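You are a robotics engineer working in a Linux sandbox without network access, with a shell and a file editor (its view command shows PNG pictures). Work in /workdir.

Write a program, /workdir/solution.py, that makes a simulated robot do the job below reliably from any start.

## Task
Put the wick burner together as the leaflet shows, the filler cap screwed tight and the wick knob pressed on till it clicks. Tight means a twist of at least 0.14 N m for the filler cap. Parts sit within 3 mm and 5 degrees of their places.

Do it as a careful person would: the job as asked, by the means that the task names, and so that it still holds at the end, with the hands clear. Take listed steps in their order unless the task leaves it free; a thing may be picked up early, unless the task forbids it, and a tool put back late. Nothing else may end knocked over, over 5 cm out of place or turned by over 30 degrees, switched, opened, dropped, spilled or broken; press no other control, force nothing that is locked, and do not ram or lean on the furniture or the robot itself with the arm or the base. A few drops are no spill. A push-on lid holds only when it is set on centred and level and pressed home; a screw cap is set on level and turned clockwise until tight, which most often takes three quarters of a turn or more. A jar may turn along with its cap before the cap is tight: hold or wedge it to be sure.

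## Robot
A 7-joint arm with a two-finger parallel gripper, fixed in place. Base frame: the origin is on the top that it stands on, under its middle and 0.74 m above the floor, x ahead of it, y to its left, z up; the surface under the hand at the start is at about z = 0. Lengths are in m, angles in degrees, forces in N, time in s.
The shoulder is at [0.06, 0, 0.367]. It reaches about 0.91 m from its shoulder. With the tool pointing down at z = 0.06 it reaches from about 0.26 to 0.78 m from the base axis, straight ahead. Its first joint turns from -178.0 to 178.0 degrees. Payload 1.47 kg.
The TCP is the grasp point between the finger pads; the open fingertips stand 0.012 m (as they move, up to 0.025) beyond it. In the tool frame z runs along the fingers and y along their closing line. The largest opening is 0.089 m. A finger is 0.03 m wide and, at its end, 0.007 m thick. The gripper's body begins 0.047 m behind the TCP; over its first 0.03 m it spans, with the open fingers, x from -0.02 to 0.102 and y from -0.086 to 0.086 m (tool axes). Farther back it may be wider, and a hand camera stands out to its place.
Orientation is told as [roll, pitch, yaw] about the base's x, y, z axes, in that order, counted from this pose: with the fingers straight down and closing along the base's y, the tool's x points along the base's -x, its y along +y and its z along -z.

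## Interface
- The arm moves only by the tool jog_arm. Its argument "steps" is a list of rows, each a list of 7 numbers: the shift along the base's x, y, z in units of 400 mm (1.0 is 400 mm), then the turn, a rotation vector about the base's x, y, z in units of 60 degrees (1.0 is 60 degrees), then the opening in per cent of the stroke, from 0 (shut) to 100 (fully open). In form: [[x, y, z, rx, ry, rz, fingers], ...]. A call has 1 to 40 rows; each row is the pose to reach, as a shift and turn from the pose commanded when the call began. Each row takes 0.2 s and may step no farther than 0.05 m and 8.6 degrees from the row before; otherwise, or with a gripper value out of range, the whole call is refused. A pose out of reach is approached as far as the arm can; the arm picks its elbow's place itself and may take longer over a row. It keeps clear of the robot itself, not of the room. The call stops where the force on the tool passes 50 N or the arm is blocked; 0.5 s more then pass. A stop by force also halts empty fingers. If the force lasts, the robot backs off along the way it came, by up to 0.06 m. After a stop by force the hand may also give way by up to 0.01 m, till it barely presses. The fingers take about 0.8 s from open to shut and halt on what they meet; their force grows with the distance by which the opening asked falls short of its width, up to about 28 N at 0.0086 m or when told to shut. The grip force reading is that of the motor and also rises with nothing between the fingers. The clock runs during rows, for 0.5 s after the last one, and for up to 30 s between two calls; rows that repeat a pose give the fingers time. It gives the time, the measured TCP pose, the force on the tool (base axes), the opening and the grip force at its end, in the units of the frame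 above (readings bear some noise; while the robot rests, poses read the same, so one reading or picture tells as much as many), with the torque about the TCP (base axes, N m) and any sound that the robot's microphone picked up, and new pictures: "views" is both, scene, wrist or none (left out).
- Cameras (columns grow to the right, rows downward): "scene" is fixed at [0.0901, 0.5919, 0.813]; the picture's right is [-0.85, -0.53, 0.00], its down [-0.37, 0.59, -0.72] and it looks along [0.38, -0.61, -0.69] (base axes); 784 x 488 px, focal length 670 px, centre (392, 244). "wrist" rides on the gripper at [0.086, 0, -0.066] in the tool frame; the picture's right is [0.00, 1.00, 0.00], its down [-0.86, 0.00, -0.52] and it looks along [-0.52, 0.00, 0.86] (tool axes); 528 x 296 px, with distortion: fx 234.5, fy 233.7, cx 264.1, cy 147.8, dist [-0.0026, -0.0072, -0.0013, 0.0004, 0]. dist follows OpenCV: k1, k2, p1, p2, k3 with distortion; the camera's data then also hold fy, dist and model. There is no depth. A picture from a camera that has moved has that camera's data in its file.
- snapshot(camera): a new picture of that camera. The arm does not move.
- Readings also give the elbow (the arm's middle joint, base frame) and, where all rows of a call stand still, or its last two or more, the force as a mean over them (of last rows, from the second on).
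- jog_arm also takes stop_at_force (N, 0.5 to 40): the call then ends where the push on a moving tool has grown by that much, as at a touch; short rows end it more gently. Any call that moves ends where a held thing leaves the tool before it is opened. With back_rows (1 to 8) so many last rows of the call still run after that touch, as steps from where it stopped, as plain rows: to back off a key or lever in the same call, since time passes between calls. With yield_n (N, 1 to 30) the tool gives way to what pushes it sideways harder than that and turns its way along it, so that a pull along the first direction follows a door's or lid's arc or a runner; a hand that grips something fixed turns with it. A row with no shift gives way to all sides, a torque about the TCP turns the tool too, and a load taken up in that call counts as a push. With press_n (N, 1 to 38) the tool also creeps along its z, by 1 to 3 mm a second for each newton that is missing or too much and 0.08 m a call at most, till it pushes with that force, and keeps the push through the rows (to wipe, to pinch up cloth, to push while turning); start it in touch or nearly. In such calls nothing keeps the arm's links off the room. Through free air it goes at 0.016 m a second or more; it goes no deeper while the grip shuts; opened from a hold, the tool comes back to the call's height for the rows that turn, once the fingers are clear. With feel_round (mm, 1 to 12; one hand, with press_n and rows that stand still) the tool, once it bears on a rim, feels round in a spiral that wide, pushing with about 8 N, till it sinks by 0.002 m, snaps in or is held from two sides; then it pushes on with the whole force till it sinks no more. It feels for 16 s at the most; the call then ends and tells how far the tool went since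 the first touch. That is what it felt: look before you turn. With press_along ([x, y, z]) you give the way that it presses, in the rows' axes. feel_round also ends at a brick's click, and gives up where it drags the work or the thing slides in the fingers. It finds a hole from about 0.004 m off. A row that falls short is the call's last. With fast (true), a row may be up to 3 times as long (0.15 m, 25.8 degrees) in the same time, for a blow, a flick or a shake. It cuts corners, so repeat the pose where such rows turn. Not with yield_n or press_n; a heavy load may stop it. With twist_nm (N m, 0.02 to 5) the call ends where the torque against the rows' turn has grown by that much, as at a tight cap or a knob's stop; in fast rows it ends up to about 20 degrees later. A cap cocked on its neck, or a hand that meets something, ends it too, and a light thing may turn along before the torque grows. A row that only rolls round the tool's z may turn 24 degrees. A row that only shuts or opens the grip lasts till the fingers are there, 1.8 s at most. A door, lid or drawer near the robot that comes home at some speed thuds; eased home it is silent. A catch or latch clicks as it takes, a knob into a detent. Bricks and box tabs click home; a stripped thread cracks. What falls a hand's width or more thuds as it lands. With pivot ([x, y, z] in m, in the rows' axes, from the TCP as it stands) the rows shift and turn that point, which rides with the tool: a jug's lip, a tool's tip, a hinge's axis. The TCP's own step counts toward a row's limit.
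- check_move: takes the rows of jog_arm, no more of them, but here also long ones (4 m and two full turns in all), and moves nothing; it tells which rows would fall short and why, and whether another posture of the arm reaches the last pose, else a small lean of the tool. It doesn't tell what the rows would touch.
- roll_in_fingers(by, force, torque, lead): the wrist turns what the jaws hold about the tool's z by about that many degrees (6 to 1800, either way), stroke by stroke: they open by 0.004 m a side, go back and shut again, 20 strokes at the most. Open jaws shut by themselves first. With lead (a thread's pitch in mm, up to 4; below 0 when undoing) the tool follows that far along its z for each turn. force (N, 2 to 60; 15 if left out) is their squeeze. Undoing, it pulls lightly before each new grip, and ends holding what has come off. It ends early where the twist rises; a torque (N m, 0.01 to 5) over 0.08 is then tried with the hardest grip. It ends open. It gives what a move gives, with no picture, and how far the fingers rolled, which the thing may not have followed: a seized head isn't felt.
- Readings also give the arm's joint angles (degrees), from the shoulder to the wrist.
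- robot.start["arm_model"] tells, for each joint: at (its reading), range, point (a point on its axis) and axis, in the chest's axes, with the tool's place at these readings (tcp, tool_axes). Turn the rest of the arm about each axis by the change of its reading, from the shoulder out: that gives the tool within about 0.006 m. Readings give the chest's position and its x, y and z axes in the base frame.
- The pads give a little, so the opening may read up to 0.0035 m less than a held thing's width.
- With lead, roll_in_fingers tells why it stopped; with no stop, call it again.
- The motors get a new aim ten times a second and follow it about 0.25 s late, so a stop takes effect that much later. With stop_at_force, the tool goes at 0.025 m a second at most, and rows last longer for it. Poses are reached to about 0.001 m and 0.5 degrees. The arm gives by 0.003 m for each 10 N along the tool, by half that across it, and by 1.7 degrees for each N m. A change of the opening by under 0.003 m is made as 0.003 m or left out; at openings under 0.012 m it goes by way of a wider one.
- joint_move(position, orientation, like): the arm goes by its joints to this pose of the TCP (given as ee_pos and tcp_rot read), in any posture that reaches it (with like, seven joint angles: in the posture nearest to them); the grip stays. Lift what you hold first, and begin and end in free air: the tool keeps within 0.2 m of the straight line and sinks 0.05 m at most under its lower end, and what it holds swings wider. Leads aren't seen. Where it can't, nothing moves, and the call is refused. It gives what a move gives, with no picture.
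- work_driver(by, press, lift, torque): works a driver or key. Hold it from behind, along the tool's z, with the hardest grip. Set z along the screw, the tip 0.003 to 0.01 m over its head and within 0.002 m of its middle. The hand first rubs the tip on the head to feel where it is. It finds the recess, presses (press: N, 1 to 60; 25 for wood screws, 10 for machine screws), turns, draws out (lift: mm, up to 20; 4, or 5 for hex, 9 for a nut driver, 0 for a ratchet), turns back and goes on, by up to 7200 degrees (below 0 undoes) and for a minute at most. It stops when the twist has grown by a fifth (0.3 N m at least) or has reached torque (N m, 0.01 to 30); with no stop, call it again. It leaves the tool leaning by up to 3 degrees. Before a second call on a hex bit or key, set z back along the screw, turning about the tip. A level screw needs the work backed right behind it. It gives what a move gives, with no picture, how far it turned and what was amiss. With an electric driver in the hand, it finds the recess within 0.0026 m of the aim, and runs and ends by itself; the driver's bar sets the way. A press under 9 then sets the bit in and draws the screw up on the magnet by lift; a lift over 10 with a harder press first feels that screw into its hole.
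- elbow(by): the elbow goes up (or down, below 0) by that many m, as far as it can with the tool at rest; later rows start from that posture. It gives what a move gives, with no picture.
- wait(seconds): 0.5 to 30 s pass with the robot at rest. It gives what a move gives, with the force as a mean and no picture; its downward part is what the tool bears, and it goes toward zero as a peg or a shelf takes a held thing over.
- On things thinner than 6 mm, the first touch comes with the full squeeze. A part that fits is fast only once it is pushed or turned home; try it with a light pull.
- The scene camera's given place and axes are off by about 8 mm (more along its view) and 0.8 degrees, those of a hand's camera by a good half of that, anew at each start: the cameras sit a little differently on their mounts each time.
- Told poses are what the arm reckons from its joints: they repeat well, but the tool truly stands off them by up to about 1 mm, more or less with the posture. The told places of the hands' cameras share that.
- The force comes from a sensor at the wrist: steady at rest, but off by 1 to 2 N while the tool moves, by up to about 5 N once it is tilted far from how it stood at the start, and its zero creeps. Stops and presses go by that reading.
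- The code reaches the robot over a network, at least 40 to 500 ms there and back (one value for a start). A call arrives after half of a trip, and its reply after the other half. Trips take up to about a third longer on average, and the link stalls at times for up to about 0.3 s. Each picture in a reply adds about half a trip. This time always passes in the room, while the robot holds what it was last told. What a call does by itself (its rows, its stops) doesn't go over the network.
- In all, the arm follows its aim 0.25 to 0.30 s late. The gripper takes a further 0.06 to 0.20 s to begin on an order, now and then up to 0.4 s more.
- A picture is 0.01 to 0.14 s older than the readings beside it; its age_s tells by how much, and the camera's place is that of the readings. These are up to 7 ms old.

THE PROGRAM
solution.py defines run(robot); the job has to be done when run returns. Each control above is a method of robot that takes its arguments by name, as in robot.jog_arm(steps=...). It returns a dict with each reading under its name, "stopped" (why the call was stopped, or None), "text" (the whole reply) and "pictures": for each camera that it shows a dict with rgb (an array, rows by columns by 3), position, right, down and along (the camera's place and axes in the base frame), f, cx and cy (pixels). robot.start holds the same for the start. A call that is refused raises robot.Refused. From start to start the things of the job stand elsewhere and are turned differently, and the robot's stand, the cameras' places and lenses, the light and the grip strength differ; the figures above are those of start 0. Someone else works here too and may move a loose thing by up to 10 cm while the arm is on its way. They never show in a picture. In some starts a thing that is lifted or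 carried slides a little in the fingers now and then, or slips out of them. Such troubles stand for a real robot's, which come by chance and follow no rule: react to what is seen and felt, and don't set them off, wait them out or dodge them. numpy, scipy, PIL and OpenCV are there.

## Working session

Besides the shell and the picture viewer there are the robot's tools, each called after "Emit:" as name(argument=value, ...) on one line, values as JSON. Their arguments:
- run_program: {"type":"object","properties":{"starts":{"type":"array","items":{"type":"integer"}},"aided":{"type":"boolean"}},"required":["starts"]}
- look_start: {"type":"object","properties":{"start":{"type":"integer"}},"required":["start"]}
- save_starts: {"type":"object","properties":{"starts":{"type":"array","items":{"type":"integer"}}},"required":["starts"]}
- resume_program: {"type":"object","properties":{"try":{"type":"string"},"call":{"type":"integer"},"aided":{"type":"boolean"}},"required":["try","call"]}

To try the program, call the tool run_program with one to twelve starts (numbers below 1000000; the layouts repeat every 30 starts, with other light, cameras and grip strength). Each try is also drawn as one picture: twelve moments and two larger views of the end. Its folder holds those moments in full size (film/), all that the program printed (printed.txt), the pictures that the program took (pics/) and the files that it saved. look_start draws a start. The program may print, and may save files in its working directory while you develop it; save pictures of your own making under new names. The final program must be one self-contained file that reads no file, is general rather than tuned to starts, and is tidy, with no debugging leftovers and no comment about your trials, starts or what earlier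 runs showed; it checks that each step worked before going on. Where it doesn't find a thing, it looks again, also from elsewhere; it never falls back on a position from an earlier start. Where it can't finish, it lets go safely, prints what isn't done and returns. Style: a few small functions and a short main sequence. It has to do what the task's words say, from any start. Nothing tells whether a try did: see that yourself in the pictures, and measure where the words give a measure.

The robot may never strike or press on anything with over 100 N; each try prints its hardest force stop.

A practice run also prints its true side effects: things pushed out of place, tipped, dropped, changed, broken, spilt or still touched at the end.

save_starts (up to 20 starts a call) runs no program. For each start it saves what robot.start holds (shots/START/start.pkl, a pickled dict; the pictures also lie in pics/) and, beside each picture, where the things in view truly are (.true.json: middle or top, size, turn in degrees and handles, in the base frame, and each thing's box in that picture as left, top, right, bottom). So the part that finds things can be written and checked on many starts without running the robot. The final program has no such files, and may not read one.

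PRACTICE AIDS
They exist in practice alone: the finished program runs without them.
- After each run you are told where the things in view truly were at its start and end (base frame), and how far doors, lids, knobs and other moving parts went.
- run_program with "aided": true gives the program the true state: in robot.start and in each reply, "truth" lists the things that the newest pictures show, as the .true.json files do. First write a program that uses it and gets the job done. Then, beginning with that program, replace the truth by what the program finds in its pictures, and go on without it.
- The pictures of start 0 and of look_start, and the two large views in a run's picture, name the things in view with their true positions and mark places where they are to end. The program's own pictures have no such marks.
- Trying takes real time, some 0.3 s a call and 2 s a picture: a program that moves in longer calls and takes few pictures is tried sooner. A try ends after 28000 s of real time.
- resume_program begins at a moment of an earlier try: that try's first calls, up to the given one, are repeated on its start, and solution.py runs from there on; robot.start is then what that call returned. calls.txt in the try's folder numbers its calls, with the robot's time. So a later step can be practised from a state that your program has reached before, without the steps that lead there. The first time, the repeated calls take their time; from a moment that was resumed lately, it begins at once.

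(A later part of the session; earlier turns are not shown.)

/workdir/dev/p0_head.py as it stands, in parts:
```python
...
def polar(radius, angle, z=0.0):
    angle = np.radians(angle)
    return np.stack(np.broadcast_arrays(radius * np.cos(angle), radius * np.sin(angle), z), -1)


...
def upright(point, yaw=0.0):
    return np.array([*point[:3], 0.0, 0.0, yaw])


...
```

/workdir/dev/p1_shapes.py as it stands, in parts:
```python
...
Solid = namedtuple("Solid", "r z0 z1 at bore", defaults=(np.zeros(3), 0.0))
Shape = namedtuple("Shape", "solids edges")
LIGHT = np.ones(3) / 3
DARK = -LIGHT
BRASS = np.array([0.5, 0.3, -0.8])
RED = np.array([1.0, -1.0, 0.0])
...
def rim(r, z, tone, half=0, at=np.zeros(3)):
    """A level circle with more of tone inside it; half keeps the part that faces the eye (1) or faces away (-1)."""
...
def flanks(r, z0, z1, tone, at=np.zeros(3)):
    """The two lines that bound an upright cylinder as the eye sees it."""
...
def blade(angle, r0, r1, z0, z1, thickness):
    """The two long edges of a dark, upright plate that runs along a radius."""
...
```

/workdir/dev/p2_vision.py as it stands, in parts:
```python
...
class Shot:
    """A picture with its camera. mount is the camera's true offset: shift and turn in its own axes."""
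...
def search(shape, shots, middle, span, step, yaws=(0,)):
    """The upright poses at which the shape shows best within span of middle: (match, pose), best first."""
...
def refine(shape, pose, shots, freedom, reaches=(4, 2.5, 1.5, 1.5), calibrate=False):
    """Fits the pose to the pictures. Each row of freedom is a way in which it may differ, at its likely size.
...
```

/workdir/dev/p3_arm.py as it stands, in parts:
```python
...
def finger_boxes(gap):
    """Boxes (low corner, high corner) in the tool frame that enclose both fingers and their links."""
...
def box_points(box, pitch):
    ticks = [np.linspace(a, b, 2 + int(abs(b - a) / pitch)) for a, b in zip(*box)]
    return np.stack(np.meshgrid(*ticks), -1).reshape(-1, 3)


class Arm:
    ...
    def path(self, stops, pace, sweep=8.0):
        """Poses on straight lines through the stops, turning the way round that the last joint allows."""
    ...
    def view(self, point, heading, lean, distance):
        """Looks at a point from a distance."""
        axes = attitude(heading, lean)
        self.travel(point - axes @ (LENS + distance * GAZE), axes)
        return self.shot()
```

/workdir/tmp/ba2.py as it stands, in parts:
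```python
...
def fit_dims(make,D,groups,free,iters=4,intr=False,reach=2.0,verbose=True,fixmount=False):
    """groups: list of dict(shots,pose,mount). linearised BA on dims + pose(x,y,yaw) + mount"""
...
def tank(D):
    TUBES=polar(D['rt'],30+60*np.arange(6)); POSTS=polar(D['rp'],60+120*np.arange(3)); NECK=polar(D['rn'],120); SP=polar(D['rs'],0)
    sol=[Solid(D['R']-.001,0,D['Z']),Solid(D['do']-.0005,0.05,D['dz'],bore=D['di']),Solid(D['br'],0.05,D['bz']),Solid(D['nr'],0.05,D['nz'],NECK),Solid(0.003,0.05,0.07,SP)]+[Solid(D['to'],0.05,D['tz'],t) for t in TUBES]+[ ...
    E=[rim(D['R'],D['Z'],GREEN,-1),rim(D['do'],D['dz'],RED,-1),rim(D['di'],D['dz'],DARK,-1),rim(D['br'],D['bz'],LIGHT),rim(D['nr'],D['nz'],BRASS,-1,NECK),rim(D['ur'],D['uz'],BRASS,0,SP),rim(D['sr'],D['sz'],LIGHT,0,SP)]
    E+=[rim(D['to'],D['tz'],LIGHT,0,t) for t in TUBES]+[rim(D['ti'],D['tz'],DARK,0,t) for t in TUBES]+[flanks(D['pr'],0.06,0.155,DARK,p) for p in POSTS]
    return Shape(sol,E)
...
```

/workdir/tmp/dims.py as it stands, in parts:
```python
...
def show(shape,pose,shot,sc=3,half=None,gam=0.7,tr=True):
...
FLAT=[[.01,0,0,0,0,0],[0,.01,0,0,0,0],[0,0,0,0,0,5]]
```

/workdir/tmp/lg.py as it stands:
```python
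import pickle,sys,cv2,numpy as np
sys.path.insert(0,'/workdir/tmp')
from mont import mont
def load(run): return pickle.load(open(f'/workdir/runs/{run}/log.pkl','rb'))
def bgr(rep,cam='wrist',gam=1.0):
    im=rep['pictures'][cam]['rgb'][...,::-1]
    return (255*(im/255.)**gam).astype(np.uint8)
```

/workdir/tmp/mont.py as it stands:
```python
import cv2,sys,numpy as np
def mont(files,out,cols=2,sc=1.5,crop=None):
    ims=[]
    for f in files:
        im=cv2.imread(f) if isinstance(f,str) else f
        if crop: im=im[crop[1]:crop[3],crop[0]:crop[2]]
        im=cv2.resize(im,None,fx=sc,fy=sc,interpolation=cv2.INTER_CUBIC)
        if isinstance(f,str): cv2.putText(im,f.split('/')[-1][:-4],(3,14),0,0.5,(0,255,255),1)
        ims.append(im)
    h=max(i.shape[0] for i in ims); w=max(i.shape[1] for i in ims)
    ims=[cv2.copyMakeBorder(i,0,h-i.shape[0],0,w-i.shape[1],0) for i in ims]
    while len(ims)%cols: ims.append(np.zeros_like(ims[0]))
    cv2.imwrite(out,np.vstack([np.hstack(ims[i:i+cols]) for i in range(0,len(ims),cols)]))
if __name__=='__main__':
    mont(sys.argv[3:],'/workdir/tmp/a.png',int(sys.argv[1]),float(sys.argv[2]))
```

Emit:
run_program(starts=[0,17], aided=true)

```text
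start 0: the program ran to its end; ended at 184 s after 96 calls; force stops 0; side effects: none; picture: runs/008_start0/film.png
truly, at the start (base frame, m): stove tank middle [0.501, -0.11, 0.086], turned 171.0 degrees; stove wick middle [0.367, 0.105, 0.025], turned -174.0 degrees; stove wick middle [0.331, 0.101, 0.025], turned -174.0 degrees; stove wick middle [0.295, 0.097, 0.025], turned -174.0 degrees; stove wick middle [0.371, 0.069, 0.025], turned -174.0 degrees; stove wick middle [0.335, 0.065, 0.025], turned -174.0 degrees; stove wick middle [0.299, 0.061, 0.025], turned -174.0 degrees; narrow burner sleeve middle [0.647, 0.085, 0.036], turned -175.0 degrees; flame spreader middle [0.733, 0.088, 0.012], turned -157.0 degrees; wide burner sleeve middle [0.687, -0.095, 0.039], turned -179.0 degrees; wind shield middle [0.258, -0.111, 0.049], turned 175.0 degrees; pan support middle [0.851, -0.244, 0.013], turned 164.0 degrees; filler cap middle [0.822, 0.021, 0.009], turned -162.0 degrees; wick knob middle [0.205, 0.031, 0.011], turned -149.0 degrees; wick holder middle [0.333, 0.083, 0.011], turned -174.0 degrees
truly, at the end (base frame, m): stove tank middle [0.52, -0.048, 0.086], turned 171.0 degrees; stove wick middle [0.367, 0.105, 0.025], turned -174.0 degrees; stove wick middle [0.331, 0.101, 0.025], turned -174.0 degrees; stove wick middle [0.295, 0.097, 0.025], turned -174.0 degrees; stove wick middle [0.371, 0.069, 0.025], turned -174.0 degrees; stove wick middle [0.335, 0.065, 0.025], turned -174.0 degrees; stove wick middle [0.299, 0.061, 0.025], turned -174.0 degrees; narrow burner sleeve middle [0.647, 0.085, 0.036], turned -175.0 degrees; flame spreader middle [0.733, 0.088, 0.012], turned -157.0 degrees; wide burner sleeve middle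 [0.687, -0.095, 0.039], turned -179.0 degrees; wind shield middle [0.258, -0.111, 0.049], turned 175.0 degrees; pan support middle [0.851, -0.244, 0.013], turned 164.0 degrees; filler cap middle [0.822, 0.021, 0.009], turned -162.0 degrees; wick knob middle [0.205, 0.031, 0.011], turned -149.0 degrees; leaflet middle [0.359, -0.372, 0.133], turned 173.0 degrees; wick holder middle [0.333, 0.083, 0.011], turned -174.0 degrees
0.2, 0.1] T [-0.02, 0.01, 0.01] gap 0.0887 0.1 {'by': 0.15} ['out of reach, approached as far as the arm can: row 1']
filler cap 100.9 [ 0.7596 -0.01    0.0903] [-41.2, 68.8, 54.5, 93.9, 57.7, -11.3, -117.5]
  #58 elbo t=107 [0.7647, 0.0461, 0.3003] [-0.5, 45.2, 156.0] F [0.1, -0.2, -0.2] T [0.02, 0.0, 0.02] gap 0.0887 0.0 {'by': 0.15} ['out of reach, approached as far as the arm can: row 1']
filler cap 108.9 [0.7644 0.0456 0.0963] [34.3, 59.6, -39.4, 94.9, -44.2, -4.1, 90.8]
pan support 115.9 [ 0.8046 -0.2309  0.1266] [-22.3, 59.5, 5.8, 75.2, -14.3, 10.8, 9.3]
pan support 121.0 [ 0.7756 -0.2542  0.1095] [-54.2, 70.9, 42.3, 84.9, -12.2, -2.5, -44.8]
pan support 128.1 [ 0.802  -0.1986  0.1173] [13.0, 66.2, -35.6, 81.0, 0.4, 4.2, 48.4]
  #72 elbo t=135 [0.2735, -0.1198, 0.2994] [0.5, -0.1, 150.7] F [0.2, 0.1, 0.4] T [-0.01, 0.03, 0.0] gap 0.0887 0.1 {'by': 0.15} ['out of reach, approached as far as the arm can: row 1']
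wind shield 137.1 [ 0.272  -0.1188  0.1857] [-10.8, -34.6, -23.4, 171.4, -18.9, 42.8, 13.1]
  #76 elbo t=142 [0.2568, -0.1119, 0.2997] [0.0, 9.9, -149.4] F [0.1, 0.3, -0.3] T [-0.03, 0.02, 0.01] gap 0.0887 0.1 {'by': 0.15} ['out of reach, approached as far as the arm can: row 1']
wind shield 143.4 [ 0.257  -0.1117  0.1864] [-17.2, -46.4, -29.1, 178.5, -17.1, 41.8, -56.9]
wick 149.8 [0.3671 0.094  0.1312] [-0.7, 2.6, 17.6, 150.5, -1.4, 37.2, 1.3]
wick 155.8 [0.3333 0.1    0.136 ] [15.3, -9.0, 5.3, 165.0, 1.8, 24.2, -68.2]
knob 169.2 [0.2713 0.0593 0.1349] [-99.0, -28.7, 119.7, 139.8, 18.3, 73.6, 157.1]
  #90 jog_ t=174 [0.2712, 0.0581, 0.3003] [0.2, 30.1, 67.6] F [0.2, 0.1, -0.1] T [-0.01, 0.03, -0.01] gap 0.0887 0.0  ["out of reach, approached as far as the arm can: row 13 (row 13: the arm would meet the robot's body; short by 0.0 m and 3.0 degrees)"]
  #91 elbo t=175 [0.2713, 0.0581, 0.3003] [0.3, 30.1, 67.5] F [0.3, 0.1, 0.0] T [-0.01, 0.04, -0.01] gap 0.0887 0.1 {'by': 0.15} ['out of reach, approached as far as the arm can: row 1']
  #92 jog_ t=177 [0.2718, 0.0574, 0.3003] [0.2, 19.6, 97.7] F [0.0, -0.2, 0.1] T [0.03, 0.01, 0.0] gap 0.0887 0.1  ["out of reach, approached as far as the arm can: row 6 (row 6: the arm would meet the robot's body; short by 0.0 m and 4.0 degrees)"]
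knob 177.3 [0.2718 0.0574 0.3003] [-59.8, -113.3, 52.2, 153.0, 49.8, 113.6, 41.1]
  #95 elbo t=183 [0.5005, -0.1099, 0.2996] [-0.2, 0.1, 166.0] F [0.3, 0.0, 0.3] T [0.0, 0.03, 0.01] gap 0.0887 0.1 {'by': 0.15} ['out of reach, approached as far as the arm can: row 1']

start 17: the program ran to its end; ended at 190 s after 95 calls; force stops 0; side effects: none; picture: runs/008_start17/film.png
truly, at the start (base frame, m): stove tank middle [0.494, -0.041, 0.086], turned 177.0 degrees; stove wick middle [0.336, 0.069, 0.025], turned -175.0 degrees; stove wick middle [0.3, 0.066, 0.025], turned -175.0 degrees; stove wick middle [0.264, 0.063, 0.025], turned -175.0 degrees; stove wick middle [0.339, 0.033, 0.025], turned -175.0 degrees; stove wick middle [0.303, 0.03, 0.025], turned -175.0 degrees; stove wick middle [0.267, 0.027, 0.025], turned -175.0 degrees; narrow burner sleeve middle [0.668, -0.024, 0.036], turned 168.0 degrees; flame spreader middle [0.722, 0.081, 0.012], turned 174.0 degrees; wide burner sleeve middle [0.67, -0.126, 0.039], turned -177.0 degrees; wind shield middle [0.265, -0.136, 0.049], turned 158.0 degrees; pan support middle [0.88, -0.158, 0.013], turned -149.0 degrees; filler cap middle [0.792, 0.033, 0.009], turned 153.0 degrees; wick knob middle [0.149, -0.036, 0.011], turned -177.0 degrees; leaflet middle [0.438, -0.402, 0.133], turned -171.0 degrees; wick holder middle [0.301, 0.048, 0.011], turned -175.0 degrees
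truly, at the end (base frame, m): stove tank middle [0.494, -0.041, 0.086], turned 177.0 degrees; stove wick middle [0.336, 0.069, 0.025], turned -175.0 degrees; stove wick middle [0.3, 0.066, 0.025], turned -175.0 degrees; stove wick middle [0.264, 0.063, 0.025], turned -175.0 degrees; stove wick middle [0.339, 0.033, 0.025], turned -175.0 degrees; stove wick middle [0.303, 0.03, 0.025], turned -175.0 degrees; stove wick middle [0.267, 0.027, 0.025], turned -175.0 degrees; narrow burner sleeve middle [0.668, -0.024, 0.036], turned 168.0 degrees; flame spreader middle [0.722, 0.081, 0.012], turned 174.0 degrees; wide burner sleeve middle [0.67, -0.126, 0.039], turned -177.0 degrees; wind shield middle [0.265, -0.136, 0.049], turned 158.0 degrees; pan support middle [0.88, -0.158, 0.013], turned -149.0 degrees; filler cap middle [0.792, 0.033, 0.009], turned 153.0 degrees; wick knob middle [0.149, -0.036, 0.011], turned -177.0 degrees; wick holder middle [0.301, 0.048, 0.011], turned -175.0 degrees; leaflet middle [0.438, -0.402, 0.133], turned -171.0 degrees
3] T [-0.06, 0.09, -0.04] gap 0.0888 0.0 {'by': 0.15} ['out of reach, approached as far as the arm can: row 1']
filler cap 103.1 [0.7297 0.001  0.0906] [-26.7, 53.0, 30.7, 94.4, 109.5, 8.4, -150.2]
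  #56 elbo t=109 [0.7348, 0.0572, 0.2997] [-0.3, 44.9, 157.3] F [0.0, 0.1, 0.8] T [0.01, 0.09, -0.02] gap 0.0888 0.0 {'by': 0.15} ['out of reach, approached as far as the arm can: row 1']
filler cap 111.1 [0.7338 0.0565 0.0965] [43.5, 59.7, -44.9, 105.1, -26.9, -9.7, 78.5]
pan support 117.6 [ 0.8325 -0.1483  0.1252] [-13.0, 60.9, 2.6, 72.6, -6.4, 11.7, 4.1]
pan support 123.7 [ 0.8058 -0.1765  0.1097] [-46.2, 71.0, 42.3, 82.7, -2.1, -1.2, -54.3]
pan support 129.7 [ 0.825  -0.1174  0.1152] [20.0, 68.4, -36.8, 78.5, 7.9, 5.2, 42.9]
  #70 elbo t=138 [0.2802, -0.1452, 0.3001] [0.2, 0.2, 146.7] F [0.0, 0.0, 0.2] T [0.0, 0.0, 0.0] gap 0.0888 0.0 {'by': 0.15} ['out of reach, approached as far as the arm can: row 1']
wind shield 139.4 [ 0.2784 -0.1458  0.1861] [-13.2, -29.2, -24.3, 168.0, -18.1, 40.5, 13.0]
  #74 elbo t=144 [0.2639, -0.1369, 0.2997] [-0.4, 9.8, -153.6] F [0.1, 0.3, 0.2] T [-0.05, 0.02, -0.01] gap 0.0888 0.0 {'by': 0.15} ['out of reach, approached as far as the arm can: row 1']
wind shield 146.2 [ 0.2637 -0.1365  0.1867] [-20.6, -39.0, -26.5, 175.3, -11.4, 37.6, -60.0]
wick 152.1 [0.3359 0.0544 0.1309] [-10.9, -4.4, 22.7, 158.5, 2.8, 35.6, -1.7]
wick 159.1 [0.304  0.0649 0.1358] [11.0, -16.9, 4.9, 172.5, 3.3, 24.7, -68.4]
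knob 174.0 [ 0.2208 -0.0339  0.1356] [-99.3, -45.9, 101.3, 149.8, 33.8, 78.2, 139.5]
  #88 jog_ t=178 [0.2211, -0.0352, 0.3002] [-0.1, 32.3, 37.7] F [-0.1, 0.0, 0.2] T [0.02, -0.03, 0.0] gap 0.0888 0.2  ["out of reach, approached as far as the arm can: row 12 (row 12: the arm would meet the robot's body; short by 0.0 m and 5.0 degrees)"]
  #89 elbo t=179 [0.2215, -0.0347, 0.3002] [-0.1, 32.3, 37.6] F [-0.1, -0.1, 0.4] T [0.04, -0.03, 0.0] gap 0.0888 0.0 {'by': 0.15} ['out of reach, approached as far as the arm can: row 1']
  #90 jog_ t=180 [0.2215, -0.0348, 0.3002] [-0.1, 32.3, 37.6] F [-0.1, 0.0, 0.4] T [0.03, -0.04, 0.01] gap 0.0888 0.1  ["out of reach, approached as far as the arm can: row 1 (row 1: the arm would meet the robot's body; short by 0.0 m and 6.0 degrees)"]
knob 180.3 [ 0.2215 -0.0348  0.3002] [-62.8, -78.1, 58.0, 153.2, 24.2, 98.7, 98.7]
  #94 elbo t=188 [0.4935, -0.0406, 0.2994] [0.0, 0.1, 174.6] F [0.0, 0.3, 0.4] T [-0.04, 0.01, 0.01] gap 0.0888 0.1 {'by': 0.15} ['out of reach, approached as far as the arm can: row 1']
```

```bash
cd /workdir && head -24 runs/008_start0/printed.txt | cut -c1-170; python3 - <<'EOF'
import sys; sys.path.insert(0,'/workdir/tmp')
from lg import *
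L=load('008_start0')
for t,r in L:
    T=[x for x in r['truth'] if x['name']=='stove tank']
    print(t,r['time_s'],T[0]['centre'] if T else None, end=' | ')
mont([bgr(r) for t,r in L[1:10]],'/workdir/tmp/a.png',3,1)
EOF
```

```text
first 9.2 [ 0.5444 -0.1204  0.2883] [48.7, 2.8, -63.1, 125.1, 3.8, 43.5, -3.0]
tank 15.2 [ 0.4627 -0.1664  0.2127] [46.4, 10.0, -73.2, 133.9, 27.5, 45.4, 77.8]
tank 20.7 [ 0.4988 -0.1083  0.2103] [60.5, 2.5, -72.2, 141.6, -15.2, 26.2, 50.5]
  #13 elbo t=26 [0.5354, -0.0931, 0.2995] [-0.1, -0.1, -154.2] F [0.3, 0.0, 0.0] T [0.0, 0.04, 0.01] gap 0.0887 0.0 {'by': 0.15} ['out of reach, approached as far as the 
tank 27.6 [ 0.5346 -0.0931  0.2149] [124.1, -16.0, -133.5, 122.5, -15.8, 47.6, -25.5]
tank 33.0 [ 0.5012 -0.1115  0.2091] [117.5, -16.5, -135.0, 122.3, 1.4, 53.5, -120.2]
  #20 elbo t=38 [0.2732, -0.0163, 0.351] [0.3, 20.3, -98.9] F [0.0, -0.1, 0.3] T [0.0, -0.01, 0.01] gap 0.0887 0.0 {'by': 0.15} ['out of reach, approached as far as the a
near 39.0 [ 0.273  -0.0156  0.3498] [-8.2, -55.1, -12.7, 155.7, 9.5, 81.2, -98.0]
near 43.5 [ 0.326  -0.0518  0.3473] [-18.6, -57.5, 5.7, 160.5, 7.3, 61.9, -8.5]
far 49.6 [ 0.7401 -0.1176  0.3298] [-17.7, 25.0, 9.0, 94.3, -5.6, 33.0, 2.7]
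far 53.4 [ 0.7416 -0.099   0.3296] [-29.4, 37.8, 24.9, 71.5, 0.7, 61.1, -52.2]
narrow burner sleeve 57.8 [0.6145 0.0803 0.1334] [-1.1, 26.9, 5.2, 128.3, -28.0, 0.0, 22.6]
narrow burner sleeve 63.5 [0.6449 0.0795 0.1392] [-17.6, 39.0, 27.8, 100.5, -18.7, 43.3, -50.3]
wide burner sleeve 70.0 [ 0.6572 -0.0907  0.1524] [-18.1, 29.5, 7.7, 119.4, -19.3, 6.6, 14.9]
wide burner sleeve 75.7 [ 0.6892 -0.0925  0.157 ] [-28.4, 44.1, 24.5, 86.9, -16.3, 50.2, -51.7]
flame spreader 81.1 [0.7065 0.0861 0.1375] [-3.8, 38.5, 10.4, 106.6, -23.4, 11.4, 17.3]
flame spreader 86.8 [0.7393 0.1033 0.1386] [-9.5, 58.0, 28.2, 66.7, -23.0, 58.3, -49.4]
filler cap 93.5 [0.7762 0.0191 0.1053] [-1.8, 51.5, 1.5, 95.2, -16.9, -1.8, 14.3]
  #54 elbo t=98 [0.7595, -0.0109, 0.3009] [0.3, 49.9, -153.1] F [0.1, 0.2, 0.1] T [-0.02, 0.01, 0.01] gap 0.0887 0.1 {'by': 0.15} ['out of reach, approached as far as the
filler cap 100.9 [ 0.7596 -0.01    0.0903] [-41.2, 68.8, 54.5, 93.9, 57.7, -11.3, -117.5]
  #58 elbo t=107 [0.7647, 0.0461, 0.3003] [-0.5, 45.2, 156.0] F [0.1, -0.2, -0.2] T [0.02, 0.0, 0.02] gap 0.0887 0.0 {'by': 0.15} ['out of reach, approached as far as the
filler cap 108.9 [0.7644 0.0456 0.0963] [34.3, 59.6, -39.4, 94.9, -44.2, -4.1, 90.8]
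pan support 115.9 [ 0.8046 -0.2309  0.1266] [-22.3, 59.5, 5.8, 75.2, -14.3, 10.8, 9.3]
pan support 121.0 [ 0.7756 -0.2542  0.1095] [-54.2, 70.9, 42.3, 84.9, -12.2, -2.5, -44.8]
start 0.0 [0.501, -0.11, 0.086] | first 9.2 [0.501, -0.11, 0.086] | tank 15.2 [0.52, -0.048, 0.086] | tank 20.7 [0.52, -0.048, 0.086] | tank 27.6 [0.52, -0.048, 0.086] | tank 33.0 [0.52, -0.048, 0.086] | near 39.0 [0.52, -0.048, 0.086] | near 43.5 [0.52, -0.048, 0.086] | far 49.6 [0.52, -0.048, 0.086] | far 53.4 [0.52, -0.048, 0.086] | narrow burner sleeve 57.8 [0.52, -0.048, 0.086] | narrow burner sleeve 63.5 [0.52, -0.048, 0.086] | wide burner sleeve 70.0 [0.52, -0.048, 0.086] | wide burner sleeve 75.7 [0.52, -0.048, 0.086] | flame spreader 81.1 [0.52, -0.048, 0.086] | flame spreader 86.8 [0.52, -0.048, 0.086] | filler cap 93.5 [0.52, -0.048, 0.086] | filler cap 100.9 [0.52, -0.048, 0.086] | filler cap 108.9 [0.52, -0.048, 0.086] | pan support 115.9 [0.52, -0.048, 0.086] | pan support 121.0 [0.52, -0.048, 0.086] | pan support 128.1 [0.52, -0.048, 0.086] | wind shield 137.1 [0.52, -0.048, 0.086] | wind shield 143.4 [0.52, -0.048, 0.086] | wick 149.8 [0.52, -0.048, 0.086] | wick 155.8 [0.52, -0.048, 0.086] | knob 169.2 [0.52, -0.048, 0.086] | knob 177.3 [0.52, -0.048, 0.086] | 
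```

View /workdir/tmp/a.png

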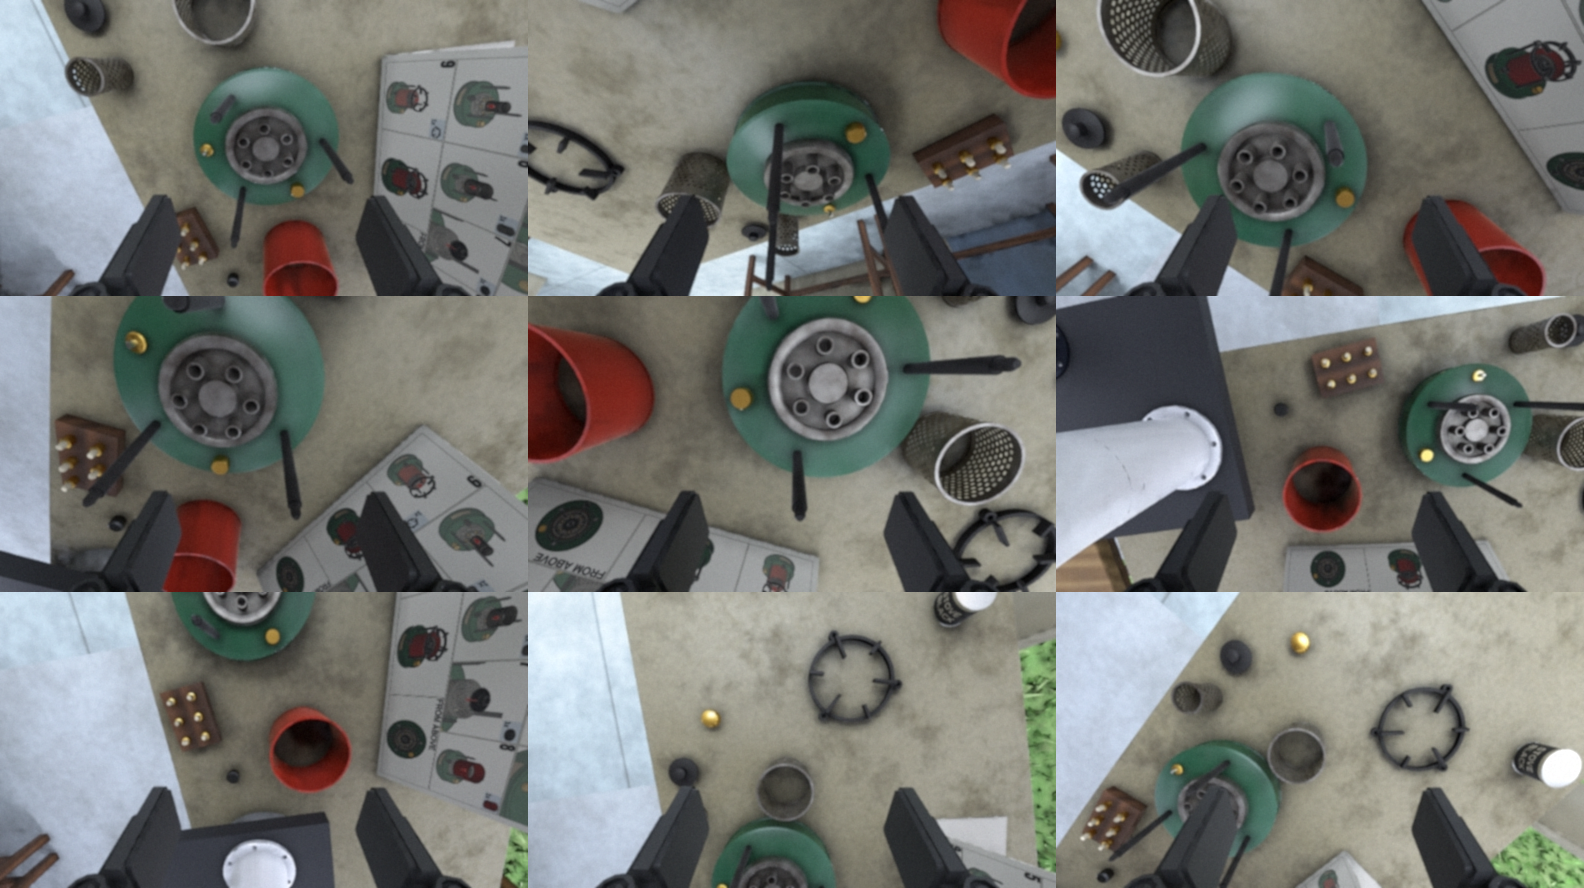

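```bash
cd /workdir
cat > tmp/ba3.py <<'EOF'
__name__='x'
exec(open('/workdir/tmp/ba2.py').read())
exec(open('/workdir/dev/p3_arm.py').read())
DT=dict(rt=.033,rp=.082,rn=.086,rs=.086,R=.1056,Z=.0492,do=.0564,dz=.0655,di=.0464,br=.0182,bz=.068,nr=.0097,nz=.0643,ur=.0091,uz=.0562,sr=.0022,sz=.0697,to=.008,ti=.005,tz=.08,pr=.0049)
def mkshot(r,mount):
    ax=Rotation.from_euler("xyz", r["tcp_rot"], degrees=True).as_matrix() @ np.diag([-1, 1, -1])
    return Shot(r['pictures']['wrist'],mount,[np.array(r['ee_pos'])+box_points(b,1)@ax.T for b in finger_boxes(r['finger_gap'])])
def tr(r,n): return [x for x in r['truth'] if x['name']==n]
RUNS={}
for run in ('008_start0','008_start17'):
    L=load(run); mount=np.zeros(6); rs=[r for t,r in L if t=='tank']; t=tr(rs[0],'stove tank')[0]
    shots=[mkshot(r,mount) for r in rs]
    pose=refine(tank(DT),upright([*t['centre'][:2],0],t['yaw']-90),shots,FLAT,(6,4,3,2,1.5,1.5),True)
    print(run,pose.round(4),mount.round(4),t['centre'],t['yaw']-90); RUNS[run]=(L,mount)
def groups(tag,name,dyaw=0):
    G=[]
    for L,m in RUNS.values():
        rs=[r for t,r in L if t==tag and r['ee_pos'][2]<0.29]
        for t in tr(L[0][1],name):
            G.append(dict(shots=[mkshot(r,m) for r in rs],pose=upright([*t['centre'][:2],0],t['yaw']+dyaw)))
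    return G
def sleeve(D,tone=LIGHT): return Shape([Solid(D['r'],0,D['h'],bore=D['b'])],[rim(D['r'],D['h'],tone,1),rim(D['r2'],D['h'],tone,-1),rim(D['b'],D['h'],DARK),flanks(D['rs'],0.01,D['h']-0.005,DARK)])
def shield(D): return Shape([Solid(D['r'],0,D['h'],bore=D['b'])],[rim(D['r'],D['h'],RED,-1),rim(D['b'],D['h'],DARK),flanks(D['rs'],0.005,D['h']-0.005,RED),rim(D['rf'],D['zf'],RED,1)])
def spreader(D): return Shape([Solid(D['r'],D['z0'],D['z']),Solid(0.011,0.01,0.024)],[rim(D['r'],D['z'],DARK,-1),rim(D['r'],D['z0'],DARK,1)])
def cap(D,tone=BRASS): return Shape([Solid(D['r'],0,D['h'])],[rim(D['r'],D['h'],tone,-1),rim(D['r'],D['z0'],tone,1),flanks(D['r'],0.002,D['h']-.002,tone)])
def wick(D): return Shape([Solid(D['r'],0.022,D['h']),Solid(D['rt'],0.03,D['ht'])],[rim(D['r'],D['h'],BRASS,-1),flanks(D['r'],0.024,D['h']-.001,BRASS),rim(D['rt'],D['ht'],LIGHT,-1),flanks(D['rt'],0.038,0.045,LIGHT),rim(D['r'],D['z0'],BRASS,1)])
def support(D):
    EY=polar(D['re'],120*np.arange(3))
    return Shape([Solid(D['r'],0,D['h'],bore=D['b'])],[rim(D['r'],D['h'],DARK,-1),rim(D['r'],0,DARK,1),rim(D['b'],D['h'],LIGHT,1),rim(D['b'],0,LIGHT,-1)]+[blade(a,0.041,0.066,D['z0'],D['z1'],D['t']) for a in (0,120,240)]+[blade(a,0.054,0.066,D['z0'],D['z1'],D['t']) for a in (60,180,300)]+[rim(D['eo'],D['ez'],DARK,-1,e) for e in EY])
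ims=[]
for tag,name,mk,D,dy in (('narrow burner sleeve',)*2+(sleeve,dict(r=.0245,r2=.0245,b=.0215,h=.072,rs=.024),0),('wide burner sleeve',)*2+(sleeve,dict(r=.045,r2=.045,b=.042,h=.078,rs=.0445),0),('wind shield',)*2+(shield,dict(r=.0625,b=.0595,h=.098,rs=.062,rf=.062,zf=0),0),
  ('flame spreader',)*2+(spreader,dict(r=.027,z=.012,z0=.009),0),('filler cap',)*2+(cap,dict(r=.015,h=.017,z0=0.001),0),('knob','wick knob',lambda D:cap(D,DARK),dict(r=.013,h=.02,z0=0.001),0),('wick','stove wick',wick,dict(r=.007,h=.034,rt=.004,ht=.046,z0=.022),0),
  ('pan support',)*2+(support,dict(r=.0765,b=.070,h=.012,re=.082,z0=.012,z1=.026,t=.005,eo=.008,ez=.012),90)):
    G=groups(tag,name,dy); print('==',tag)
    for g in G:
        if name=='pan support': g['pose']=search(mk(D),g['shots'],g['pose'],0.012,0.002,[g['pose'][5]])[0][1]
        g['pose']=refine(mk(D),g['pose'],g['shots'],FLAT)
    import io,contextlib
    f=io.StringIO()
    with contextlib.redirect_stdout(f): fit_dims(mk,D,G,D,fixmount=True)
    o=f.getvalue().split('\n'); print(o[0]); print(o[-2]); print([g['pose'][[0,1,5]].round(4).tolist() for g in G[:3]]); print(o[2])
    ims.append(cv2.resize(show(mk(D),G[-1]['pose'],G[-1]['shots'][-1],6,{'wind shield':110,'pan support':110,'wide burner sleeve':90,'narrow burner sleeve':65}.get(tag,36)),(400,400),interpolation=cv2.INTER_AREA))
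mont(ims,'/workdir/tmp/a.png',4,1)
EOF
python3 tmp/ba3.py
```

```text
008_start0 [ 5.19100e-01 -4.72000e-02  0.00000e+00  0.00000e+00  0.00000e+00
  8.21717e+01] [-3.500e-03 -6.000e-04 -1.900e-03 -3.750e-01  4.067e-01 -9.896e-01] [0.52, -0.048, 0.086] 81.0
008_start17 [ 4.94000e-01 -4.10000e-02  0.00000e+00  0.00000e+00  0.00000e+00
  8.63794e+01] [-0.0016 -0.0035 -0.0068 -0.3936 -0.1473 -0.3893] [0.494, -0.041, 0.086] 87.0
== narrow burner sleeve
{'r': 24.01, 'r2': 24.11, 'b': 20.76, 'h': 71.75, 'rs': 24.08} mad 0.175
  per-edge mad [0.15, 0.18, 0.16, 1.05]
[[0.6468, 0.0852, -174.627], [0.6679, -0.0239, 167.9278]]
 -1.74627e+02] [-3.500e-03 -6.000e-04 -1.900e-03 -3.750e-01  4.067e-01 -9.896e-01] [234.5, 264.1, 147.8]
== wide burner sleeve
{'r': 44.63, 'r2': 44.64, 'b': 41.31, 'h': 77.56, 'rs': 44.8} mad 0.158
  per-edge mad [0.13, 0.17, 0.15, 0.51]
[[0.6873, -0.0949, -178.69], [0.6702, -0.1257, -176.8491]]
  per-view shift px [[0.05, -0.07], [-0.09, -0.01]]
== wind shield
{'r': 61.89, 'b': 58.63, 'h': 97.87, 'rs': 61.21, 'rf': 61.36, 'zf': -2.65} mad 0.182
  per-edge mad [0.22, 0.18, None, 0.14]
[[0.2586, -0.1102, 174.6187], [0.2648, -0.136, 158.1496]]
  1.746187e+02] [-3.500e-03 -6.000e-04 -1.900e-03 -3.750e-01  4.067e-01 -9.896e-01] [234.5, 264.1, 147.8]
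== flame spreader
{'r': 27.12, 'z': 8.79, 'z0': 5.21} mad 0.191
  per-edge mad [0.18, 0.29]
[[0.7334, 0.0882, -161.7145], [0.7216, 0.0808, 171.3396]]
 -1.617145e+02] [-3.500e-03 -6.000e-04 -1.900e-03 -3.750e-01  4.067e-01 -9.896e-01] [234.5, 264.1, 147.8]
== filler cap
{'r': 14.32, 'h': 16.65, 'z0': -0.09} mad 0.251
  per-edge mad [0.25, 0.19, 0.39]
[[0.8215, 0.0208, -162.3176], [0.792, 0.0335, 153.4111]]
 -1.623176e+02] [-3.500e-03 -6.000e-04 -1.900e-03 -3.750e-01  4.067e-01 -9.896e-01] [234.5, 264.1, 147.8]
== knob
{'r': 12.82, 'h': 14.19, 'z0': 6.71} mad 0.236
  per-edge mad [0.24, 0.36, 0.11]
[[0.2038, 0.0313, -147.3292], [0.147, -0.035, -175.1018]]
 -1.473292e+02] [-3.500e-03 -6.000e-04 -1.900e-03 -3.750e-01  4.067e-01 -9.896e-01] [234.5, 264.1, 147.8]
== wick
{'r': 6.7, 'h': 35.65, 'rt': 3.88, 'ht': 45.12, 'z0': 23.16} mad 0.237
  per-edge mad [0.18, 0.35, 0.15, 0.43, 0.3]
[[0.3661, 0.1051, -176.2655], [0.3303, 0.1007, -167.4579], [0.2946, 0.0961, -170.7159]]
 -1.762655e+02] [-3.500e-03 -6.000e-04 -1.900e-03 -3.750e-01  4.067e-01 -9.896e-01] [234.5, 264.1, 147.8]
== pan support
{'r': 76.19, 'b': 69.76, 'h': 11.21, 're': 82.02, 'z0': 14.74, 'z1': 25.34, 't': 5.87, 'eo': 8.64, 'ez': 11.19} mad 0.211
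  per-edge mad [0.19, None, 0.12, 0.25, 0.15, 0.27, 0.34, 0.61, 0.2, 0.22, 0.16, 0.18, 0.22]
[[0.8527, -0.2378, -105.1255], [0.8766, -0.1527, -58.8405]]
  per-view shift px [[-0.09, 0.0], [0.22, 0.05], [-0.03, 0.05]]
```

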